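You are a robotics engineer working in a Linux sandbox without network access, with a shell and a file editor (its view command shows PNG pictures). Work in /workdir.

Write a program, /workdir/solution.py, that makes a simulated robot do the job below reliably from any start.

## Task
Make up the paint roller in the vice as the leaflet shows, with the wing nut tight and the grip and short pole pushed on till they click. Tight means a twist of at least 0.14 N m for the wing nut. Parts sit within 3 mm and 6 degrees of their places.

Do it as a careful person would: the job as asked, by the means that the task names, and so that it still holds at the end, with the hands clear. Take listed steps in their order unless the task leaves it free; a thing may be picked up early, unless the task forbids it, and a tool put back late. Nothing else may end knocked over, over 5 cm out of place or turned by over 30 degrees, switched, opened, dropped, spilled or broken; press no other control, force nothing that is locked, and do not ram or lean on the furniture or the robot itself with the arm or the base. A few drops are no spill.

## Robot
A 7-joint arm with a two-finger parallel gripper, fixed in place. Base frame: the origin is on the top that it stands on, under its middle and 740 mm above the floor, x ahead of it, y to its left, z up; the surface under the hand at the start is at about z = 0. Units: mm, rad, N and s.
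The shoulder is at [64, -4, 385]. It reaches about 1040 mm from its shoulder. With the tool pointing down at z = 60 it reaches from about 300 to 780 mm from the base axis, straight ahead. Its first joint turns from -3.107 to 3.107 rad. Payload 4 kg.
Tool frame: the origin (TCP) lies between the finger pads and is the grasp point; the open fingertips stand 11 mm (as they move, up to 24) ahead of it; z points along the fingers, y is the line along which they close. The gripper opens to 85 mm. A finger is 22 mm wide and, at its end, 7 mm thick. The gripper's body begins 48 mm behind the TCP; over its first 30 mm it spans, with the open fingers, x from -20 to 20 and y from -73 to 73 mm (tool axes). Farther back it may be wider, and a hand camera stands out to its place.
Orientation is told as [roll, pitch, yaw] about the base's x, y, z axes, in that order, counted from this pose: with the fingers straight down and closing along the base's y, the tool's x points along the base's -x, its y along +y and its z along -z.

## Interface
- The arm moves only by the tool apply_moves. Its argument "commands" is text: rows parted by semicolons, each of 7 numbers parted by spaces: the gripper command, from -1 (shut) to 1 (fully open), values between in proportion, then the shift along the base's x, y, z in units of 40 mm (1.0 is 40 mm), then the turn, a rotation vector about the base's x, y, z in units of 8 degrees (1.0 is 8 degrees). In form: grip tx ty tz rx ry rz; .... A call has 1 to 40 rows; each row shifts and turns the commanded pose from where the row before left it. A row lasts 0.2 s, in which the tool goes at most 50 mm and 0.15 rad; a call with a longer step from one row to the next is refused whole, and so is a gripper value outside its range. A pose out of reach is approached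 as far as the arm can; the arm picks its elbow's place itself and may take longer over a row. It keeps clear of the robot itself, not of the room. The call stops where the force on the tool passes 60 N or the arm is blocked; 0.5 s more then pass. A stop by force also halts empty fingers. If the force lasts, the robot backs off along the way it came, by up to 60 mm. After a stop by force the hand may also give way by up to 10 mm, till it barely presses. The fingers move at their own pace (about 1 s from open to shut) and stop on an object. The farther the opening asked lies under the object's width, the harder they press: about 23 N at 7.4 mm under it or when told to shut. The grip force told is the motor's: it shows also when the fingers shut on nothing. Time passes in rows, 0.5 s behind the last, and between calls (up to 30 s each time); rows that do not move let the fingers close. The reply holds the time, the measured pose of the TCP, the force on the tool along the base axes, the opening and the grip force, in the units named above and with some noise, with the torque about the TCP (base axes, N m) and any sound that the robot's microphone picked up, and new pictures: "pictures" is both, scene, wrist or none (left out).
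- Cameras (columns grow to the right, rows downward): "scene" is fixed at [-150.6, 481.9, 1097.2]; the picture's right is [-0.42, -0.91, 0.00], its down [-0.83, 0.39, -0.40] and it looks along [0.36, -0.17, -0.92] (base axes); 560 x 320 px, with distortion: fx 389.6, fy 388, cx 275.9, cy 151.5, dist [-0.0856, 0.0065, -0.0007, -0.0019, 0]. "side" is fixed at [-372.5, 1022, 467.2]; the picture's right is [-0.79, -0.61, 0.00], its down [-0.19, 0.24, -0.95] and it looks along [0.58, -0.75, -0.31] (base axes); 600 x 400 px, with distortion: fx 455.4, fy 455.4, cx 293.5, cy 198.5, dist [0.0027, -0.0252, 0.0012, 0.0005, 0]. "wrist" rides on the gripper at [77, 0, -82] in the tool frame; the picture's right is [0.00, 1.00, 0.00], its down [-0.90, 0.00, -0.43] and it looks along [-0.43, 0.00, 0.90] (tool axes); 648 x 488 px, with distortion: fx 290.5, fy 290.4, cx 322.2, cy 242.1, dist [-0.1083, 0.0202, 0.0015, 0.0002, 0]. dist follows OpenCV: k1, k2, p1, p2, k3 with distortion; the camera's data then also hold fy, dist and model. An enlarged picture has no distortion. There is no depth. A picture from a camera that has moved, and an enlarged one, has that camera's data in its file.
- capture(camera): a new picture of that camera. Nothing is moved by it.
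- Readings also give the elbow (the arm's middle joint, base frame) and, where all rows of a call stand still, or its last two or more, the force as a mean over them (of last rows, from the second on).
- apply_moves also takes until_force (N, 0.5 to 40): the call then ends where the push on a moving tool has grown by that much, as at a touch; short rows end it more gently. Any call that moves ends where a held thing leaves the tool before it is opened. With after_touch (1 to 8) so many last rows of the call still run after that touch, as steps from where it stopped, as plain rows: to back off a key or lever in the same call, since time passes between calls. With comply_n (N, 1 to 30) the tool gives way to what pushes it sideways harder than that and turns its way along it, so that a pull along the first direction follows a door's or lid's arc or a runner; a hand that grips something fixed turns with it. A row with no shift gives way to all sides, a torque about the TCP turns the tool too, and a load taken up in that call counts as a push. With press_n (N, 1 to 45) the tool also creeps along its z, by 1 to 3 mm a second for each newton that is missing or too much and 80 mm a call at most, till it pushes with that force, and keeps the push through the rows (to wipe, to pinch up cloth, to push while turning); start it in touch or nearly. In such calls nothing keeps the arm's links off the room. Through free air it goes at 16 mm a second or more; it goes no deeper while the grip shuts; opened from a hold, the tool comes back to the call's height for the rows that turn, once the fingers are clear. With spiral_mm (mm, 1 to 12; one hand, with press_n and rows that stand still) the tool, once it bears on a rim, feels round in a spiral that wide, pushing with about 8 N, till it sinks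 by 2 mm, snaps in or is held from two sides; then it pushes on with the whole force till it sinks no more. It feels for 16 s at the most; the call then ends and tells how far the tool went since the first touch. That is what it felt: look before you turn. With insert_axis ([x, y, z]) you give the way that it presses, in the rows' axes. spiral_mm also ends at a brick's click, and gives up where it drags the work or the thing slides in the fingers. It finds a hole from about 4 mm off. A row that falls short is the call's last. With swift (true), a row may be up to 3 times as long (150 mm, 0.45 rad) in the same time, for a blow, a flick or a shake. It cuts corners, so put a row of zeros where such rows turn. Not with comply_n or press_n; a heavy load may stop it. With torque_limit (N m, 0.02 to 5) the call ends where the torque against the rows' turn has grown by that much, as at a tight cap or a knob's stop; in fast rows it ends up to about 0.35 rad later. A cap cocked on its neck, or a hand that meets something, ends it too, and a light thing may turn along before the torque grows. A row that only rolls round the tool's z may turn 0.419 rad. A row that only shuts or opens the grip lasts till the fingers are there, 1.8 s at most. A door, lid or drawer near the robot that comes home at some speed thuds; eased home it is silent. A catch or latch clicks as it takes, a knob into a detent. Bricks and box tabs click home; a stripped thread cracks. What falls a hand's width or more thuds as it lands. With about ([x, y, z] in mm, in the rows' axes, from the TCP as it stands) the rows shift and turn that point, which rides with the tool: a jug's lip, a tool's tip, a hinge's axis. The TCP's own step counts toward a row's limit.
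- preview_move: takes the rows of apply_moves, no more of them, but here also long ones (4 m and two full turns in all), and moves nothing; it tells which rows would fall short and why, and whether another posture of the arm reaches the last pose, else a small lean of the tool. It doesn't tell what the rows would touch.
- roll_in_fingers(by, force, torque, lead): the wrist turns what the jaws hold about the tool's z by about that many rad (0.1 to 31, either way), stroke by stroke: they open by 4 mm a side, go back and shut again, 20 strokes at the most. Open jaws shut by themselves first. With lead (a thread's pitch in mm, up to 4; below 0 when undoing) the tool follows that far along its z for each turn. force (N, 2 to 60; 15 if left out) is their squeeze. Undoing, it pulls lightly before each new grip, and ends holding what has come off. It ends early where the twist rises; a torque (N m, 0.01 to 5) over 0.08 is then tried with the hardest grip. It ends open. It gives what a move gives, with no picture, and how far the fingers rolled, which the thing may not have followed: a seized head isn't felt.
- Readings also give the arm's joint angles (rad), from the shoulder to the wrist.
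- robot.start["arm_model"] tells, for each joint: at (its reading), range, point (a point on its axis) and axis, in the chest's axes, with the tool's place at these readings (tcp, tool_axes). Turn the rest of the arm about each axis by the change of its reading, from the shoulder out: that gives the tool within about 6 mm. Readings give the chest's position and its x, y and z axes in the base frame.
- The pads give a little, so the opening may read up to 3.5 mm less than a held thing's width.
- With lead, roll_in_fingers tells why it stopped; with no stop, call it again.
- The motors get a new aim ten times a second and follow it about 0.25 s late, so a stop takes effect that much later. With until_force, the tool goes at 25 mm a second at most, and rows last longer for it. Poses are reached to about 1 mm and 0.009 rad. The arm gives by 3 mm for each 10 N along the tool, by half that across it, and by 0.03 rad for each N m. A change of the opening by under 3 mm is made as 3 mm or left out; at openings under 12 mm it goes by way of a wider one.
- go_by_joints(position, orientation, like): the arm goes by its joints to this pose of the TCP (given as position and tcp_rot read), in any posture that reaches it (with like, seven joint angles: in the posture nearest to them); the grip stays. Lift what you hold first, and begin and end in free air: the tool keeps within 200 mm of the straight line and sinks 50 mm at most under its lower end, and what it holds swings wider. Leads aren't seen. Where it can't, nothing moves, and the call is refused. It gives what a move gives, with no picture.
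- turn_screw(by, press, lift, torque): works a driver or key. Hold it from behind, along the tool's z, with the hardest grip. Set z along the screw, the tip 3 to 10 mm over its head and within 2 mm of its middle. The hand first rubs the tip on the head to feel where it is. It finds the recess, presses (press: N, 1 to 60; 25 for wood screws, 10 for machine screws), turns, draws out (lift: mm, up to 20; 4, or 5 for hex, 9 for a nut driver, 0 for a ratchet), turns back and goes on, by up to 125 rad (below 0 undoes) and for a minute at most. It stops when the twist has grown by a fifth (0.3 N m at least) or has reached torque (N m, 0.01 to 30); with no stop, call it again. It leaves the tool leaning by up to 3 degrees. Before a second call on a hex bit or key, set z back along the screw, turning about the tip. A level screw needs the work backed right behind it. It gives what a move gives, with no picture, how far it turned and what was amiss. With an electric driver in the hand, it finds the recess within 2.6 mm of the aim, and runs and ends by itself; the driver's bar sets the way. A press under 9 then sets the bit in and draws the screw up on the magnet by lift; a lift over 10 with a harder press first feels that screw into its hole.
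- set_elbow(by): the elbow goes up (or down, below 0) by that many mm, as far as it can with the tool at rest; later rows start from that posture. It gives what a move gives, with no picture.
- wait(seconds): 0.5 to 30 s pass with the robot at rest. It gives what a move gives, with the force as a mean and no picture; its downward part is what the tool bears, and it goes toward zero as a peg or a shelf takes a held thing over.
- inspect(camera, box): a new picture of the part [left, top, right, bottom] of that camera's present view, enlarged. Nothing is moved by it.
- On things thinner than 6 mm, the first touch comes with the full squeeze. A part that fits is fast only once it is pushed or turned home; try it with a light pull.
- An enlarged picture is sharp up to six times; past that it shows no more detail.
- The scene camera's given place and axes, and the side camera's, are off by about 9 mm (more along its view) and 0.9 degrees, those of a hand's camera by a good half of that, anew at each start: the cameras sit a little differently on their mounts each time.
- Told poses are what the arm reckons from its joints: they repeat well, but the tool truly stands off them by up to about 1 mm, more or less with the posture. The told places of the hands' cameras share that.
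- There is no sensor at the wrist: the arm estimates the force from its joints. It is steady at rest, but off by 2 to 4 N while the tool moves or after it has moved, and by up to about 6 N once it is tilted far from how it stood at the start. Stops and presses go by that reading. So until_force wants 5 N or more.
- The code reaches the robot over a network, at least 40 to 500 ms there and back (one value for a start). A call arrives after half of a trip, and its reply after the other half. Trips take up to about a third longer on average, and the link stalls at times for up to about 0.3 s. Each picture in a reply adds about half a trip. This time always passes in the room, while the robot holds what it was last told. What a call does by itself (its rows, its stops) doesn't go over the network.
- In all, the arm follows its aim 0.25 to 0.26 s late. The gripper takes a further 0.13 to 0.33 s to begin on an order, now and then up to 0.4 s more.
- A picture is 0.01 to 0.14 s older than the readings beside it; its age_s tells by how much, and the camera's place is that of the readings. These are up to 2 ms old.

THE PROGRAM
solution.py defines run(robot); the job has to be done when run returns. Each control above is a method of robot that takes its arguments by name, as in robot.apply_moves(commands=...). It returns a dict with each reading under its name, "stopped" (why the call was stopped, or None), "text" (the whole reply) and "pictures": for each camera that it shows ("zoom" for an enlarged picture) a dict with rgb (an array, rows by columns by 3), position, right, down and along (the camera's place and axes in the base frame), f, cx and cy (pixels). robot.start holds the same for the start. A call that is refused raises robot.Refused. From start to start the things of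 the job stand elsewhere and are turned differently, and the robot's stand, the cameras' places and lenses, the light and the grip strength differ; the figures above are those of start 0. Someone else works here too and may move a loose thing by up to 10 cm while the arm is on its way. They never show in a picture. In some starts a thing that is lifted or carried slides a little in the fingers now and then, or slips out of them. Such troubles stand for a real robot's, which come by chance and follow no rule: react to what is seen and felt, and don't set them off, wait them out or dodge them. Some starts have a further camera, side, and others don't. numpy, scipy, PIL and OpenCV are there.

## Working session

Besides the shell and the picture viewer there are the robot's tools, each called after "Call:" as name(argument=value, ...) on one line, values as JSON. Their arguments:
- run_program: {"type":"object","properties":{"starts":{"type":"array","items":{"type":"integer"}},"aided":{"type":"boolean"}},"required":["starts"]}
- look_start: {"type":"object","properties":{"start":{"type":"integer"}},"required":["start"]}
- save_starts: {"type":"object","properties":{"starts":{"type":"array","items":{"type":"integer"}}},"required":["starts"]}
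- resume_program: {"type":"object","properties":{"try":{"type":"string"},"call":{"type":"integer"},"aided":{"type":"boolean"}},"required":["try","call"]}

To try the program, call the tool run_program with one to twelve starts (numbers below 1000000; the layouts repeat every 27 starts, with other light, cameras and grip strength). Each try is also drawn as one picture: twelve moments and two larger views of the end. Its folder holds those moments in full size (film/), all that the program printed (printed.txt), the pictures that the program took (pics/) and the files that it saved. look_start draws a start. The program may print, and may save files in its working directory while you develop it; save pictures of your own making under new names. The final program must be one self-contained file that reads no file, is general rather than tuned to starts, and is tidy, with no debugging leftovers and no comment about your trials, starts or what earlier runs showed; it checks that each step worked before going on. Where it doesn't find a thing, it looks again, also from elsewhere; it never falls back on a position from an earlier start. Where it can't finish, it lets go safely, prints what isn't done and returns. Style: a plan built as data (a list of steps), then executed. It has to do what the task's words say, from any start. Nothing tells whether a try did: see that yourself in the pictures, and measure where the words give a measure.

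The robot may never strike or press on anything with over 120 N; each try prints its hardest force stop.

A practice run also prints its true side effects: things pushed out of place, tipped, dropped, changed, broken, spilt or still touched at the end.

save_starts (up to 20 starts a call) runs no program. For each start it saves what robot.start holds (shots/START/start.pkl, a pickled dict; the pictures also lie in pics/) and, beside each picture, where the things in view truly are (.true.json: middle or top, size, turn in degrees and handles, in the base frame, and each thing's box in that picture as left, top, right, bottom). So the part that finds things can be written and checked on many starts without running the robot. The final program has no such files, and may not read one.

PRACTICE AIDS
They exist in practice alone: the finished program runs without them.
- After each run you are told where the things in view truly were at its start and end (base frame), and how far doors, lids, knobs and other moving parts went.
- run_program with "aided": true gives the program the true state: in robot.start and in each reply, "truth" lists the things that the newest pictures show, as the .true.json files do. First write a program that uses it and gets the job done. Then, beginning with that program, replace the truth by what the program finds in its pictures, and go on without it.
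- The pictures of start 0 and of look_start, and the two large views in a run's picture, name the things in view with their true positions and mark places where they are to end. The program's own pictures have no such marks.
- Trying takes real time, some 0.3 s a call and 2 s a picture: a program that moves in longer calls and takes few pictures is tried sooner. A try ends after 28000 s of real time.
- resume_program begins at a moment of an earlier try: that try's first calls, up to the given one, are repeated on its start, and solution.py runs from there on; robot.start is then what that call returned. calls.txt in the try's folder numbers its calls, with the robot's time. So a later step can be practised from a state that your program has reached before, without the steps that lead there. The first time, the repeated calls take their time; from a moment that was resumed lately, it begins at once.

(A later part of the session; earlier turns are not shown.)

View /workdir/pics/m.png

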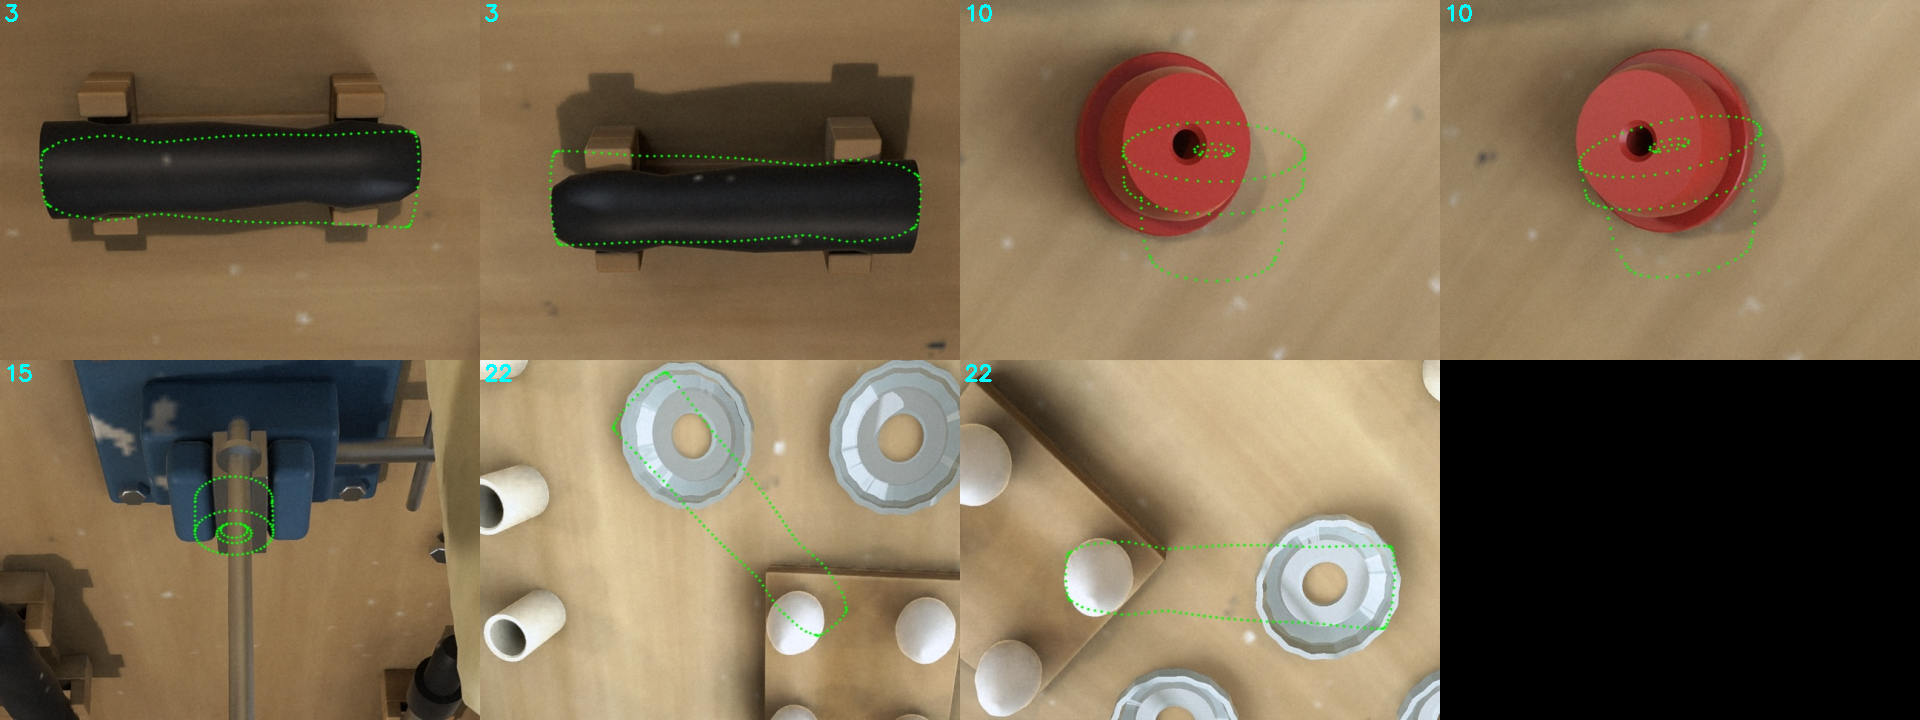

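```bash
cd /workdir; wc -l src/*; cat src/a_head.py src/c_shapes.py src/d_things.py
```

```text
   114 src/a_head.py
    64 src/b_kin.py
   153 src/c_shapes.py
   129 src/d_things.py
   120 src/e_sight.py
   253 src/f_arm.py
   170 src/g_top.py
    90 src/h_eyes.py
   267 src/i_scene.py
   198 src/j_grasp.py
   317 src/k_work.py
    46 src/z_plan.py
  1921 total
"""Make up the paint roller that is clamped in the vice.

Order of the leaflet: spacer, lower hub, sleeve, upper hub, wing nut, grip, pole.
Units are mm, rad and N. A frame is a 4 x 4 pose, in the robot's base unless said otherwise.
"""
import itertools
from dataclasses import dataclass, replace

import cv2
import numpy as np
from scipy.optimize import least_squares
from scipy.sparse.csgraph import dijkstra
from scipy.spatial.transform import Rotation

X, Y, UP = np.eye(3)
TOOL_DOWN = np.diag([-1.0, 1.0, -1.0])
inverse = np.linalg.inv


class Failed(Exception):
    """A step did not work."""


# ---------------------------------------------------------------- geometry

def vec(*values):
    return np.array(values, float)


def length(v):
    return np.linalg.norm(v, axis=-1)


def unit(v):
    return v / np.maximum(length(v), 1e-9)[..., None]


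def heading(angle):
    """Level unit vector at this angle from the base's x."""
    return vec(np.cos(angle), np.sin(angle), 0)


def bearing(v):
    return np.arctan2(v[1], v[0])


def around(count):
    return np.arange(count) * 2 * np.pi / count


def ring(radius, count):
    """No shift, and so many level shifts of this length."""
    return [0 * X] + [radius * heading(angle) for angle in around(count)]


def wrap(angle):
    return (angle + np.pi) % (2 * np.pi) - np.pi


def turn(rotation_vector):
    return Rotation.from_rotvec(np.array(rotation_vector, float)).as_matrix()


def turn_between(start, end):
    return Rotation.from_matrix(end @ np.swapaxes(start, -1, -2)).as_rotvec()


def axes_from(z, x):
    """Axes (columns) with this z and an x as near to the given one as can be."""
    z = unit(z)
    x = unit(x - z * np.dot(x, z))
    return np.stack([x, np.cross(z, x), z], -1)


def frame_at(position=(0, 0, 0), axes=np.eye(3)):
    frame = np.zeros(np.broadcast_shapes(np.shape(position)[:-1], axes.shape[:-2]) + (4, 4))
    frame[..., :3, :3], frame[..., :3, 3], frame[..., 3, 3] = axes, position, 1
    return frame


def shifted(frame, shift):
    return frame_at(frame[..., :3, 3] + shift, frame[..., :3, :3])


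def spun(frame, angle):
    """The frame turned about its own z."""
    return frame @ frame_at(axes=turn(np.multiply.outer(angle, UP)))


def out_of(frame, points):
    """Points given in a frame (or in each of a stack of frames), in the frame's parent."""
    origin = frame[:3, 3] if frame.ndim == 2 else frame[..., None, :3, 3]
    return np.asarray(points, float) @ np.swapaxes(frame[..., :3, :3], -1, -2) + origin


def into(frame, points):
    return (points - frame[:3, 3]) @ frame[:3, :3]


def between(start, end, step, angle):
    """Frames on the straight way from start to end, so far apart at most; start is left out."""
    shift, twist = end[:3, 3] - start[:3, 3], turn_between(start[:3, :3], end[:3, :3])
    count = max(1, int(np.ceil(max(length(shift) / step, length(twist) / angle))))
    share = np.arange(1, count + 1)[:, None] / count
    return frame_at(start[:3, 3] + share * shift, turn(share * twist) @ start[:3, :3])


def along_lines(starts, ends, step):
    """Evenly spread points on line segments, and the segments' directions there."""
    counts = np.ceil(length(ends - starts) / step).astype(int)
    which = np.repeat(np.arange(len(counts)), counts)
    share = (np.arange(len(which)) - (np.cumsum(counts) - counts)[which] + 0.5) / counts[which]
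    runs = (ends - starts)[which]
    return starts[which] + share[:, None] * runs, unit(runs)


# ---------------------------------------------------------------- shapes

def polygon_distance(corners, points):
    """Distance of points in a plane from a polygon; below 0 inside it."""
    sides = np.roll(corners, -1, 0) - corners
    du, dv = points[:, :1] - corners[:, 0], points[:, 1:] - corners[:, 1]
    share = np.clip((du * sides[:, 0] + dv * sides[:, 1]) / (sides ** 2).sum(1), 0, 1)
    distance = np.hypot(du - share * sides[:, 0], dv - share * sides[:, 1]).min(1)
    crossed = ((dv < 0) != (dv < sides[:, 1])) & (sides[:, 1] * (dv * sides[:, 0] - du * sides[:, 1]) > 0)
    return np.where(crossed.sum(1) % 2, -distance, distance)


class Turned:
    """A round solid about the z of its frame; the outline is a closed list of (radius, height)."""

    def __init__(self, outline, frame=np.eye(4)):
        self.outline, self.frame = np.array(outline, float), frame
        radii, heights = self.outline.T
        self.section = np.stack([np.where(radii > 0, radii, -1000), heights], 1)
        self.low, self.high = vec(-radii.max(), -radii.max(), heights.min()), vec(radii.max(), radii.max(), heights.max())

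    def distance(self, points):
        return polygon_distance(self.section, np.stack([length(points[:, :2]), points[:, 2]], 1))

    def edges(self, eye, step):
        """Points and directions on the sharp rims, and on the flanks as outlined from the eye."""
        sides = unit(np.roll(self.outline, -1, 0) - self.outline)
        bends = (sides * np.roll(sides, 1, 0)).sum(1)
        for (radius, height), end, (dr, dz), bend in zip(self.outline, np.roll(self.outline, -1, 0), sides, bends):
            if radius > 0 and bend < 0.9:
                angles = around(int(2 * np.pi * radius / step) + 4)
                rim = np.stack([np.cos(angles), np.sin(angles), 0 * angles], 1)
                yield radius * rim + height * UP, np.cross(UP, rim)
            graze = dz * radius + dr * (eye[2] - height)
            if radius > 0 and abs(graze) < abs(dz) * length(eye[:2]):
                angle = np.arccos(graze / (dz * length(eye[:2])))
                out = np.array([heading(bearing(eye) + angle), heading(bearing(eye) - angle)])
                yield along_lines(radius * out + height * UP, end[0] * out + end[1] * UP, step)


class Slab:
    """A polygon in the xy plane of its frame, drawn out from z = low to z = high."""

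    def __init__(self, outline, low, high, frame=np.eye(4)):
        self.outline, self.frame = np.array(outline, float), frame
        self.low, self.high = vec(*self.outline.min(0), low), vec(*self.outline.max(0), high)

    def distance(self, points):
        gaps = np.stack([polygon_distance(self.outline, points[:, :2]),
                         np.maximum(self.low[2] - points[:, 2], points[:, 2] - self.high[2])], 1)
        return length(np.maximum(gaps, 0)) + np.minimum(gaps.max(1), 0)

    def edges(self, eye, step):
        low, high = (np.insert(self.outline, 2, z, 1) for z in (self.low[2], self.high[2]))
        yield along_lines(np.r_[low, high, low], np.r_[np.roll(low, 1, 0), np.roll(high, 1, 0), high], step)


def box(xs, ys, zs):
    return Slab([(xs[0], ys[0]), (xs[1], ys[0]), (xs[1], ys[1]), (xs[0], ys[1])], *zs)


def rod(start, end, radius):
    run = vec(*end) - start
    return Turned([(0, 0), (radius, 0), (radius, length(run)), (0, length(run))],
                  frame_at(start, axes_from(run, vec(3, 2, 1))))


@dataclass(frozen=True, eq=False)
class Body:
    """Solids that belong together, at a place."""
    solids: tuple
    step: float = 10.0      # the spacing of points on their edges
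    frame: np.ndarray = None
    trim: float = 0.0       # how much smaller they are taken to be
    crisp: float = 1.0      # how well their edges show in pictures

    def at(self, frame):
        return replace(self, frame=frame)

    @property
    def middle(self):
        """The middle of its first solid."""
        solid = self.solids[0]
        return out_of(self.frame @ solid.frame, (solid.low + solid.high) / 2)

    def distance(self, points, within):
        """Distance of points (n x 3) from the body; exact where it is less than within."""
        nearest = np.full(len(points), np.inf)
        if not len(points):
            return nearest
        low, high = points.min(0), points.max(0)
        for solid in self.solids:
            frame = self.frame @ solid.frame
            middle, half = into(frame, (low + high) / 2), (high - low) / 2 @ np.abs(frame[:3, :3]) + within
            if (middle + half < solid.low).any() or (middle - half > solid.high).any():
                continue
            local = into(frame, points)
            out = np.maximum(solid.low - local, local - solid.high)
            near = np.maximum(np.maximum(out[:, 0], out[:, 1]), out[:, 2]) < within
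            if near.any():
                nearest[near] = np.minimum(nearest[near], solid.distance(local[near]))
        return nearest + self.trim

    def edges(self, eye):
        points, directions = [], []
        for solid in self.solids:
            frame = self.frame @ solid.frame
            for local, along in solid.edges(into(frame, eye), self.step):
                points.append(out_of(frame, local))
                directions.append(along @ frame[:3, :3].T)
        return np.concatenate(points), np.concatenate(directions)


def hidden(eye, points, bodies, caution=0.0):
    """Which points the bodies hide from the eye, or come within this angle of hiding."""
    steps = 0.8 * 1.27 ** np.arange(26)
    samples = (points[:, None] + unit(eye - points)[:, None] * steps[:, None]).reshape(-1, 3)
    nearest = np.min([body.distance(samples, caution * steps[-1]) for body in bodies], 0).reshape(-1, len(steps))
    return ((nearest < caution * steps - 0.15) & (steps < length(eye - points)[:, None])).any(1)


def balls_in(low, high, margin):
    """Balls (x, y, z, radius) that fill a box, and its corners, all grown by the margin."""
    low, high = np.minimum(low, high), np.maximum(low, high)
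    radius = (high - low).min() / 2
    spans = [np.linspace(a + radius, b - radius, 1 + int(np.ceil((b - a - 2 * radius) / (1.5 * radius) - 0.01)))
             for a, b in zip(low, high)]
    return ([(*centre, radius + margin) for centre in itertools.product(*spans)]
            + [(*corner, margin) for corner in itertools.product(*zip(low, high))])


def fingertip(opening):
    """How far the fingertips stand ahead of the TCP."""
    return np.interp(opening, [20, 36, 46, 54, 68, 85], [24, 23.5, 22, 20.6, 17.5, 11])


def hand_balls(opening):
    """The gripper and its camera as balls in the tool's frame."""
    tip, half, wide = fingertip(opening), opening / 2, 57 + opening * 0.19
    balls = [(0, 0, z, 46) for z in (-95, -120, -145, -170)]
    for low, high, margin in (((70, -13, -106), (96, 13, -80), 4), ((30, -45, -157), (73, 45, -137), 4),
                              ((30, -15, -137), (85, 15, -106), 4), ((-54, -19, -115), (-30, 19, -79), 4),
                              ((-20, -wide, -85), (20, wide, -48), 2)):
        balls += balls_in(low, high, margin)
    for side in (1, -1):
        balls += balls_in((-11, side * half, tip - 37), (11, side * (half + 7), tip), 0)
        balls += [(x, side * half, tip - back, 0) for x, back in
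                  ((0, 0), (-5.5, 0), (5.5, 0), *itertools.product((-11, 11), (6, 12, 18)))]
        balls += balls_in((-11, side * (half + 2), tip - 40), (11, side * (half + 17), tip - 17), 0)
        balls += balls_in((-18, side * half * 0.8, -52), (18, side * (half + wide + 17) / 2, tip - 42), 1)
    return np.array(balls)


# ---------------------------------------------------------------- the things of the job
# The bench's frame stands on the top under the axle; the shank points along its -y.

AXLE_TIP, SHANK_TIP, SHANK_HEIGHT = 250.2, 155.3, 148.0
LEVEL = axes_from(-Y, X)
FLIP = turn(np.pi * X)
AXLE = Turned([(0, 45), (3, 45), (3, 53), (6, 53), (6, 55), (3, 55), (3, AXLE_TIP - 2.4), (2, AXLE_TIP), (0, AXLE_TIP)])
SHANK = Turned([(0, 80), (3, 80), (3, 104.2), (5.4, 106.6), (5.4, 109), (3, 109), (3, SHANK_TIP - 2.4), (2, SHANK_TIP),
                (0, SHANK_TIP)], frame_at((0, 0, SHANK_HEIGHT), LEVEL))
WIRE = Body((AXLE, SHANK, rod((0, -70, 47), (0, -70, 141), 3), rod((0, -62, 39), (0, -8, 39), 3),
             rod((0, -70, 141), (0, -78, 148), 3)), 3.0)
VICE = Body((box((-49, 49), (-85, 4), (0, 7.5)), box((3, 9), (-59, -19), (38, 48)), box((-9, -3), (-59, -19), (38, 48)),
             box((-27, 27), (-57, -22), (8, 44)), rod((60, -67, 22), (60, -13, 22), 2),
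             rod((27, -40, 22), (62, -40, 22), 3.5)), 5.0)
ROOM = Body((box((325, 900), (-1500, 1500), (0, 1500)), box((-1500, 900), (-1500, -710), (0, 1500)),
             box((120, 325), (500, 1000), (0, 280))))
TOP = Body((box((-435, 325), (-710, 1000), (-40, 0)),))
LEAFLET_FACE = Body((Slab([(0, -212), (305, -212), (305, 212), (0, 212)], -2, 0, frame_at((0, 0, 1.5), turn(-1.052 * Y))),), 12.0)
LEAFLET = Body((Slab([(-1, 0), (196, 0), (151, 268)], -213, 213, frame_at(axes=LEVEL)),))


@dataclass(frozen=True)
class Hold:
    """A stretch along a part's axis where the pads can take it."""
    width: float
    start: float
    end: float
    cost: float = 0.0


@dataclass(frozen=True, eq=False)
class Part:
    """A loose part; its axis is its z."""
    name: str
    body: Body
    colours: tuple
    rests: tuple            # the frames in which it can lie, the handiest first
    holds: tuple
    seat: np.ndarray        # its frame when in place, in the bench's frame
    out: np.ndarray         # the way off its rod, in the bench's frame
    run: float              # how far that way it leaves the rod
    slide: float = 0.0      # how far it may be left to slide home by itself
    clicks: bool = False
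    winged: bool = False    # it is held along its x only
    reverse: np.ndarray = None      # a move that maps it onto itself, end for end
    cradles: tuple = ()     # where along it cradles carry it
    mark: Body = None       # the stretch that has those colours, if not all of it

    def lies(self, rest, count):
        """The frames of a rest, turned so many ways about the vertical where that makes a difference."""
        return spun(frame_at(), around(1 if abs(rest[2, 2]) > 0.9 and not self.winged else count)) @ rest

    def rolls(self, frame):
        """This frame, and those into which a winged part on its side can roll from there."""
        others = spun(frame, WING_ROLL * vec(1, -1, 2, -2)) if self.winged and abs(frame[2, 2]) < 0.5 else []
        return [frame] + [other for other in others if abs(other[2, 0]) < 1.3 * WING_ROLL]

    def on_wing(self, frame):
        """Whether it has rolled so that one wing is down on the top."""
        return self.winged and abs(frame[2, 2]) < 0.3 and abs(frame[2, 0]) > WING_ROLL / 2 and frame[2, 3] < 9


def lying(height, middle, tilt=0.0):
    """The frame of a part on its side, with this place on its axis at this height."""
    return frame_at((0, 0, height), LEVEL @ turn(tilt * X)) @ frame_at((0, 0, -middle))


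def cradles_at(places):
    return Body(tuple(box((-23, 23), (-30, 17), (place - 7, place + 7)) for place in places))


def tinted(*tint):
    """A colour: it tells how much tones, relative to those of the wooden top, are like it, from 0 to 1."""
    return lambda tones: np.clip(1.4 * (1 - length(tones[..., 1:] - tint) / length(tint)), 0, 1)


def pale(tones):
    """How much tones are like the fleece: lighter and less red than the wood, but not grey."""
    light, red, yellow = np.moveaxis(tones, -1, 0)
    return np.clip([8 * light, -35 * red, 1.5 + 15 * (yellow - red)], 0, 1).prod(0)


def bored(tones):
    """How much the cells of a map are like the sleeve's end: a dark bore in a light rim."""
    light = cv2.blur(tones[..., 0], (2, 2))
    rim, bore = ([np.roll(light, shift[:2].round().astype(int), (0, 1)) for shift in ring(cells, 12)[1:]] for cells in (11.5, 6))
    middles = np.clip(4 * np.subtract(rim, bore).min(0) - 1.2, 0, 1.5)
    return cv2.dilate(middles, cv2.getStructuringElement(cv2.MORPH_ELLIPSE, (25, 25)))


GREY, STEEL = tinted(-0.13, -0.25), tinted(-0.05, -0.16)
RED, YELLOW = tinted(0.8, -0.15), tinted(0.09, 0.39)
WING = [(7, 2.7), (12.9, 5.1), (18, 13.1), (16.9, 21.1), (12.1, 22), (7, 14.3)]
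WING_ROLL = 0.31

SPACER = Part("spacer", Body((Turned([(3.45, 1), (4.5, 0), (10.12, 0), (10.12, 10.1), (4.5, 10.1), (3.45, 9.1)]),), 1.5), (GREY,),
              (frame_at(), lying(10, 5)), (Hold(20, 0, 10),), frame_at((0, 0, 55)), UP, AXLE_TIP - 55,
              slide=170, reverse=frame_at((0, 0, 10), FLIP))
LOWER_HUB = Part("lower hub", Body((Turned([(3.4, 1), (5, 0), (23, 0), (23, 8), (18.75, 8), (18.75, 21.75), (16.6, 28),
                                            (5, 28), (3.4, 27)]),), 3.0), (RED,),
                 (frame_at(), lying(20, 14, 0.32), frame_at((0, 0, 28), FLIP)), (Hold(37.5, 9, 22), Hold(46, 0, 8, 0.5)),
                 frame_at((0, 0, 65)), UP, AXLE_TIP - 65, slide=150)
SLEEVE = Part("sleeve", Body((Turned([(19, 0), (20.85, 0), (20.85, 150), (19, 150)]),
                              Turned([(20.85, 0), (25.25, 0), (27.25, 3.5), (27.25, 146.5), (25.25, 150), (20.85, 150)])),
                             4.0, crisp=0.75),
              (pale, bored), (frame_at(), lying(27, 75)), (Hold(54, 120, 148), Hold(54, 85, 115, 0.5)), frame_at((0, 0, 73)), UP,
              AXLE_TIP - 73, reverse=frame_at((0, 0, 150), FLIP))
UPPER_HUB = replace(LOWER_HUB, name="upper hub", rests=LOWER_HUB.rests[::-1],
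                    holds=(Hold(46, 0, 8),), seat=frame_at((0, 0, 231), FLIP), run=AXLE_TIP - 203, slide=0)
NUT = Part("wing nut", Body((Turned([(3, 0.9), (3.9, 0), (6.95, 0), (6.95, 16.1), (3.9, 16.1), (3, 15.2)]),
                             Slab(WING, -1.5, 1.5, frame_at(axes=LEVEL)),
                             Slab(vec(-1, 1) * WING, -1.5, 1.5, frame_at(axes=LEVEL))), 1.2), (GREY, STEEL),
           (frame_at(), lying(7, 11), frame_at((0, 0, 22), FLIP)), (Hold(36, 10.2, 16.2),), frame_at((0, 0, 238)), UP, AXLE_TIP - 238, winged=True)
GRIP = Part("grip", Body((Turned([(4, 0), (9, 0), (12.1, 6), (13.2, 14), (14, 22), (12.9, 30), (11.7, 38), (12.9, 50),
                                  (14, 62), (14.6, 80), (14.4, 95), (15.2, 108), (15.9, 122), (15.7, 125), (9, 125), (9, 92),
                                  (4, 92)]),), 3.0), (GREY,),
            (lying(14.5, 62, -0.025), lying(30, 62)),
            (Hold(29, 40, 62), Hold(29, 56, 78, 0.3), Hold(29, 80, 102, 2), Hold(28, 12, 32, 3), Hold(31, 104, 124, 3)),
            frame_at((0, -109, SHANK_HEIGHT), LEVEL), -Y, SHANK_TIP - 109, clicks=True, cradles=(22, 100))
POLE = Part("pole", Body((Turned([(0, 0), (6.5, 0), (8.7, 5), (8.7, 34), (13.2, 34), (13.2, 58), (11, 64), (9.8, 64),
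                                  (9.8, 129), (12.5, 129), (14, 133), (14, 158), (12.3, 163), (12.3, 282), (13.5, 282),
                                  (13.5, 350), (10, 360), (0, 360)]),), 4.0, crisp=0.8), (YELLOW,),
            (lying(13.8, 180), lying(30, 180)),
            (Hold(24.6, 169, 191), Hold(24.6, 195, 217, 2), Hold(28, 136, 156, 3), Hold(24.6, 225, 247, 5)),
            frame_at((0, -198.5, SHANK_HEIGHT), LEVEL), -Y, 35.5,
            clicks=True, cradles=(98, 252), mark=Body((rod((0, 0, 163), (0, 0, 282), 12.3),), 4.0))
PARTS = (SLEEVE, POLE, GRIP, LOWER_HUB, UPPER_HUB, SPACER, NUT)
```

```bash
cd /workdir; cat src/e_sight.py src/g_top.py
```

```text
# ---------------------------------------------------------------- pictures

class View:
    """A picture with its camera. mount: the camera's shift and turn from its told place, in its own axes."""

    def __init__(self, picture, mount=np.zeros(6), hand=np.zeros((0, 4))):
        self.rgb, self.hand = np.ascontiguousarray(picture["rgb"], np.uint8), hand
        axes = np.array([picture["right"], picture["down"], picture["along"]], float).T
        self.told = frame_at(picture["position"], Rotation.from_matrix(axes).as_matrix())
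        self.lens = np.array([[picture["f"], 0, picture["cx"] - 0.5],
                              [0, picture.get("fy", picture["f"]), picture["cy"] - 0.5], [0, 0, 1]], float)
        self.dist = np.array(picture.get("dist", [0] * 5), float)
        self.remount(mount)
        red, green, blue = cv2.split(np.log(cv2.GaussianBlur(self.rgb.astype(np.float32), (0, 0), 0.7) + 12))
        self.tones = cv2.merge([(red + green + blue) / 3, red - green, green - blue])

    def remount(self, mount):
        self.frame = self.told @ frame_at(mount[:3], turn(mount[3:]))
        self.eye = self.frame[:3, 3]

    def project(self, points):
        """Pixels of points; far outside the picture for what the camera does not face."""
        local = into(self.frame, points)
        x, y = (local[..., k] / np.maximum(local[..., 2], 1e-3) for k in (0, 1))
        k1, k2, p1, p2, k3 = self.dist
        r2 = np.minimum(x * x + y * y, 4)
        gain = 1 + r2 * (k1 + r2 * (k2 + r2 * k3))
        bent = np.stack([x * gain + 2 * p1 * x * y + p2 * (r2 + 2 * x * x),
                         y * gain + 2 * p2 * x * y + p1 * (r2 + 2 * y * y)], -1)
        return np.where(r2[..., None] < 4, bent * np.diag(self.lens)[:2] + self.lens[:2, 2], -1e4)

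    def rays(self, pixels):
        pixels = np.asarray(pixels, float)
        flat = cv2.undistortPointsIter(pixels.reshape(-1, 1, 2), self.lens, self.dist, None, None, (3, 20, 1e-5))
        return unit(np.insert(flat.reshape(pixels.shape), 2, 1, -1) @ self.frame[:3, :3].T)

    def on_level(self, pixels, height):
        rays = self.rays(pixels)
        return self.eye + rays * (height - self.eye[2]) / np.minimum(rays[..., 2:], -1e-3)

    def past_hand(self, rays):
        """Which rays (n x 3) miss the hand."""
        centres = self.hand[:, :3] - self.eye
        reach = rays @ centres.T
        return ~((reach > 0) & (length(centres) ** 2 - reach ** 2 < self.hand[:, 3] ** 2)).any(1)

    def shows(self, points, bodies, caution=0.0):
        """Which points (n x 3) are in the picture, with neither the hand nor a body before them."""
        pixels = self.project(points)
        shown = ((pixels > 2) & (pixels < vec(*self.rgb.shape[1::-1]) - 3)).all(1)
        shown &= self.past_hand(unit(points - self.eye))
        shown[shown] = ~hidden(self.eye, points[shown], bodies, caution)
        return shown

    def sample(self, image, pixels):
        pixels = pixels.astype(np.float32)
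        return cv2.remap(image, pixels[..., 0], pixels[..., 1], cv2.INTER_LINEAR, borderMode=cv2.BORDER_REPLICATE)


def nearest_edges(view, points, directions, reach, tint):
    """Look across model edges for edges in the picture.

    Gives the way across each (in space), how far off the picture's edge lies that way, how clear it is, and how far
    off counts as near."""
    across = unit(np.cross(directions, points - view.eye))
    pixels = view.project(points)
    per_mm, along = view.project(points + across) - pixels, view.project(points + directions) - pixels
    pixel = 1 / np.median(length(per_mm))
    reach = max(reach, 2 * pixel)
    step = max(reach / 16, 0.6 * pixel)
    offsets = np.arange(-int(reach / step) - 2, int(reach / step) + 3) * step
    line = pixels[:, None] + offsets[:, None] * per_mm[:, None]
    tones = sum(view.sample(view.tones, line + k * step * along[:, None]) for k in (-2, 0, 2)) / 3
    change = length((tones[:, 2:] - tones[:, :-2]) * tint)
    before, here, after = change[:, :-2], change[:, 1:-1], change[:, 2:]
    clear = here ** 2 / (here ** 2 + 0.035 ** 2) * ((here >= before) & (here > after))
    best = (np.arange(len(points)),
            np.argmax(clear * here ** 0.3 * np.exp(-2 * (offsets[2:-2] / reach) ** 2), 1))
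    fine = 0.5 * (before - after)[best] / np.minimum((before + after - 2 * here)[best], -1e-6)
    return across, offsets[2:-2][best[1]] + step * np.clip(fine, -1, 1), clear[best], reach / 3


def edges_found(gaps, clear, tolerance):
    return np.sum(clear * np.exp(-0.5 * (gaps / tolerance) ** 2))


def fit(body, views, loose, reaches, others=(), about=None, tint=(0.5, 1.5, 1.5)):
    """Move a body till its edges lie on those of the pictures; gives it and the share of edges found beyond chance.

    loose: how far it may well be shifted along, and turned about, the axes of the frame `about` (if left out: the
    base's axes through its middle). reaches: how far to look, round by round."""
    about = frame_at(body.middle) if about is None else about
    start, loose, moved = inverse(about) @ body.frame, vec(*loose), np.zeros(6)
    axes, pivot = about[:3, :3], about[:3, 3]
    for reach in reaches:
        rows, gaps, weights, scales, chance = [], [], [], [], 0.0
        for view in views:
            points, directions = body.edges(view.eye)
            shown = view.shows(points, [body, *others])
            points, directions = points[shown], directions[shown]
            if len(points) > 5:
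                across, gap, clear, scale = nearest_edges(view, points, directions, reach, tint)
                rows.append(np.c_[across @ axes, np.cross(points - pivot, across) @ axes] * loose)
                gaps.append(gap), weights.append(clear), scales.append(0 * gap + scale)
                for beside in (-5, -2.5, 2.5, 5) if reach == reaches[-1] else ():
                    chance += edges_found(*nearest_edges(view, points + beside * reach * across, directions, reach, tint)[1:]) / 4
        if not rows:
            return body, 0.0
        rows, gaps, weights, scales = map(np.concatenate, (rows, gaps, weights, scales))
        change = np.zeros(6)
        for _ in range(5):
            trust = weights / (scales ** 2 + (gaps - rows @ change) ** 2) * 100 / max(len(gaps), 100)
            change = np.linalg.solve((rows.T * trust) @ rows + np.eye(6), (rows.T * trust) @ gaps - moved)
        moved = moved + change
        shift, twist = (moved * loose).reshape(2, 3)
        body = body.at(about @ frame_at(shift, turn(twist)) @ start)
    found = edges_found(gaps - rows @ change, weights, scales)
    return body, float((found - chance) / (max(len(gaps), 60) - chance) / body.crisp)


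# ---------------------------------------------------------------- the bench top, as several pictures show it

class Plan:
    """A square grid on a level above the top."""

    def __init__(self, middle, half, cell, height):
        self.cell, self.corner = cell, vec(middle[0] - half, middle[1] - half, height)
        cells = np.arange(int(2 * half / cell))
        self.points = self.place(np.stack(np.meshgrid(cells, cells), -1))

    def place(self, cells):
        return self.corner + np.insert(np.asarray(cells, float), 2, 0, -1) * self.cell

    def lay(self, view, image, bodies):
        """An image of the view laid on the grid, and the cells that it shows from above, with no body near behind."""
        coarse = self.points[2::5, 2::5]
        coarse = coarse + (coarse - view.eye) * min(self.corner[2], 60) / (view.eye[2] - self.corner[2])
        shown = view.shows(coarse.reshape(-1, 3), bodies, 0.12).reshape(coarse.shape[:2])
        shown &= unit(view.eye - coarse)[..., 2] > 0.6
        shown = cv2.resize(shown.astype(np.float32), self.points.shape[:2]) > 0.99
        return view.sample(image, view.project(self.points)), shown


def off_wood(tones, shown):
    """How far the colour of each cell is from that of most cells."""
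    return length(tones[..., 1:] - np.median(tones[shown][:, 1:], 0))


def grain_matches(views, middle, bodies, reach):
    """Marks in the top that two views show: the views' numbers and the rays, in the cameras' axes."""
    plan, half, layers, matches = Plan(middle, 400, 1.25, 0), 8, [], []
    for view in views:
        tones, shown = plan.lay(view, view.tones, bodies)
        wood = shown & (off_wood(cv2.blur(tones, (9, 9)), shown) < 0.12)
        grain = cv2.GaussianBlur(tones[..., 0], (0, 0), 0.8) - cv2.GaussianBlur(tones[..., 0], (0, 0), 3)
        inner = np.pad(cv2.erode(wood.astype(np.uint8), np.ones((19, 19)))[40:-40, 40:-40], 40)
        layers.append((grain, inner))
    for first, (grain, inner) in enumerate(layers):
        marks = cv2.goodFeaturesToTrack(grain, 70, 0.01, 12, mask=inner, blockSize=7)
        for (x, y), second in itertools.product([] if marks is None else marks[:, 0].astype(int), range(len(views))):
            if second == first or not layers[second][1][y, x]:
                continue
            wide = half + reach
            likeness = cv2.matchTemplate(layers[second][0][y - wide:y + wide + 1, x - wide:x + wide + 1],
                                         grain[y - half:y + half + 1, x - half:x + half + 1], cv2.TM_CCOEFF_NORMED)
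            _, best, _, (column, row) = cv2.minMaxLoc(likeness)
            if best < 0.7 or min(column, row) == 0 or max(column, row) == 2 * reach:
                continue
            peak = likeness[row - 1:row + 2, column - 1:column + 2].astype(float)
            mixed = (peak[0, 0] + peak[2, 2] - peak[0, 2] - peak[2, 0]) / 4
            curve = [[np.diff(peak[1], 2)[0], mixed], [mixed, np.diff(peak[:, 1], 2)[0]]]
            if np.linalg.eigvalsh(curve)[1] < -0.03:
                fine = np.linalg.solve(curve, [peak[1, 0] - peak[1, 2], peak[0, 1] - peak[2, 1]]) / 2
                there = plan.place(vec(x + column, y + row) - reach + fine)
                matches.append((first, second, unit(into(views[first].frame, plan.place((x, y)))),
                                unit(into(views[second].frame, there))))
    if len(matches) < 40:
        raise Failed("the pictures of the top have too little in common")
    return map(np.array, zip(*matches))


def calibrate(views, middle, bodies):
    """How the hand's camera sits on its mount: so that all views agree on the marks in the top."""
    told, scale, values = np.array([view.told for view in views]), vec(1, 1, 1, 2e-3, 2e-3, 2e-3), np.zeros(6)

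    def misses(values):
        mount, slack = values[:6] * scale, values[6:].reshape(-1, 6) * scale * 0.3
        frames = told @ frame_at(mount[:3], turn(mount[3:]))
        frames = frames @ frame_at(slack[:, :3], turn(slack[:, 3:])) if len(slack) else frames
        rays = (frames[first, :3, :3] @ first_rays[..., None])[..., 0]
        marks = frames[first, :3, 3] - rays * frames[first, 2:3, 3] / rays[:, 2:]
        seen = (unit(marks - frames[second, :3, 3])[:, None] @ frames[second, :3, :3])[:, 0]
        return np.r_[500 * (seen - second_rays).ravel(), 0.03 * values[:6], 0.7 * values[6:]]

    for reach, tolerances in ((18, (4.0, 1.0)), (3, (0.4,))):
        first, second, first_rays, second_rays = grain_matches(views, middle, bodies, reach)
        for tolerance in tolerances:
            guess = np.r_[values[:6], np.zeros(6 * len(views) * (tolerance < 1))]
            values = least_squares(misses, guess, loss="cauchy", f_scale=tolerance).x
        for view in views:
            view.remount(values[:6] * scale)
    return values[:6] * scale


def likeness(tones, part):
    return np.max([colour(tones) for colour in part.colours], 0).astype(np.float32)


class Map:
    """The tones of what lies on the top, relative to its wood, level by level, as most of the views show them."""

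    def __init__(self, views, bench, fixtures):
        self.views, self.fixtures, self.middle, self.levels = views, fixtures, out_of(bench, (0, -60, 0)), {}
        self.plan = self.plan_at(0)
        cells = self.plan.points
        self.on_top = TOP.at(bench).distance(cells.reshape(-1, 3), 5).reshape(cells.shape[:2]) < 5
        laid = [self.plan.lay(view, view.tones, fixtures) for view in views]
        self.woods = [np.median(tones[shown & self.on_top], 0) for tones, shown in laid]
        tones, seen = self.merge(0)
        wood = (seen & (length(tones[..., 1:]) < 0.13)).astype(np.float32)
        self.drift = cv2.blur(tones * wood[..., None], (45, 45)) / (cv2.blur(wood, (45, 45))[..., None] + 0.02)

    def plan_at(self, height):
        return Plan(self.middle, 600, 2.0, height)

    def merge(self, height, others=()):
        layers, plan, unseen = [], self.plan_at(height), np.float32(99)
        for view, wood in zip(self.views, self.woods):
            tones, shown = plan.lay(view, view.tones, [*self.fixtures, *others])
            layers.append(np.where((shown & self.on_top)[..., None], tones - wood, unseen))
        layers = np.sort(layers, 0)
        count = (layers < unseen).sum(0, keepdims=True)
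        middle = (np.take_along_axis(layers, (count - 1) // 2, 0) + np.take_along_axis(layers, count // 2, 0))[0] / 2
        return middle * (count[0] > 0), count[0, ..., 0] > 0

    def tones(self, height, known):
        """The tones on about this level, with the known bodies left out."""
        height = 20 * int(height / 20) + 10
        if height not in self.levels:
            tones, seen = self.merge(height)
            self.levels[height] = (tones - self.drift) * seen[..., None]
        return self.levels[height] * self.uncovered(height, known)[..., None]

    def uncovered(self, height, known):
        """The cells where no known body comes near this level."""
        covered = np.zeros(self.on_top.shape, np.uint8)
        for piece in (replace(body, solids=(solid,)) for body in known for solid in body.solids):
            heights = skin(piece)[:, 2]
            if heights.min() - 60 < height < heights.max() + 40:
                cv2.fillConvexPoly(covered, self.shadow(piece, self.plan.corner), 1)
        return cv2.dilate(covered, np.ones((5, 5))) == 0

    def shadow(self, body, corner):
        """The cells of the outline of a body, from above."""
        cells = (body.edges(body.frame[:3, 3] + 5000 * UP)[0] - corner)[:, :2] / self.plan.cell
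        return cv2.convexHull(cells.round().astype(np.int32))

    def guesses(self, part, known):
        """Where and how a part may lie, best first: (match, body)."""
        found, mark = [], part.mark or part.body
        for rest in part.rests:
            points = skin(mark.at(rest))[:, :3]
            reach, height = length(points[:, :2]).max(), points[:, 2].max() - 3
            alike = likeness(self.tones(height, known), part)
            taller = likeness(self.tones(height + 40, known), part) * (height < 20)
            half = int(reach / self.plan.cell) + 8
            for frame in part.lies(rest, 2 * max(8, int(reach / 4))):
                inside = np.zeros((2 * half + 1,) * 2, np.float32)
                cv2.fillConvexPoly(inside, self.shadow(mark.at(frame), vec(-1, -1, 0) * half * self.plan.cell), 1)
                border = cv2.dilate(inside, np.ones((13, 13))) - cv2.dilate(inside, np.ones((3, 3)))
                match = (cv2.filter2D(alike - 0.4 * taller, -1, inside / inside.sum())
                         - cv2.filter2D(alike, -1, border / border.sum()))
                for _ in range(8):
                    _, best, _, cell = cv2.minMaxLoc(match)
                    found.append((best, part.body.at(shifted(frame, self.plan.place(cell)))))
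                    cv2.circle(match, cell, half, 0, -1)
        return sorted(found, key=lambda guess: -guess[0])

    def clutter(self, known):
        """Whatever else stands on the top, as blocks to keep clear of."""
        tones, seen = self.merge(10, known)
        tints = (tones - self.drift)[..., 1:]
        taken = seen & self.uncovered(10, known) & ((length(tints) > 0.22) | (tints.sum(-1) < -0.17))
        taken = cv2.morphologyEx(taken.astype(np.uint8), cv2.MORPH_OPEN, np.ones((5, 5)))
        taken = cv2.morphologyEx(cv2.dilate(taken, np.ones((11, 11))), cv2.MORPH_CLOSE, np.ones((15, 15)))
        outlines = cv2.findContours(taken, cv2.RETR_EXTERNAL, cv2.CHAIN_APPROX_SIMPLE)[0]
        corners = [self.plan.place(cv2.approxPolyDP(outline, 1.5, True)[:, 0]) for outline in outlines]
        return Body(tuple(Slab(outline[:, :2], 0, 70) for outline in corners), frame=np.eye(4))
```

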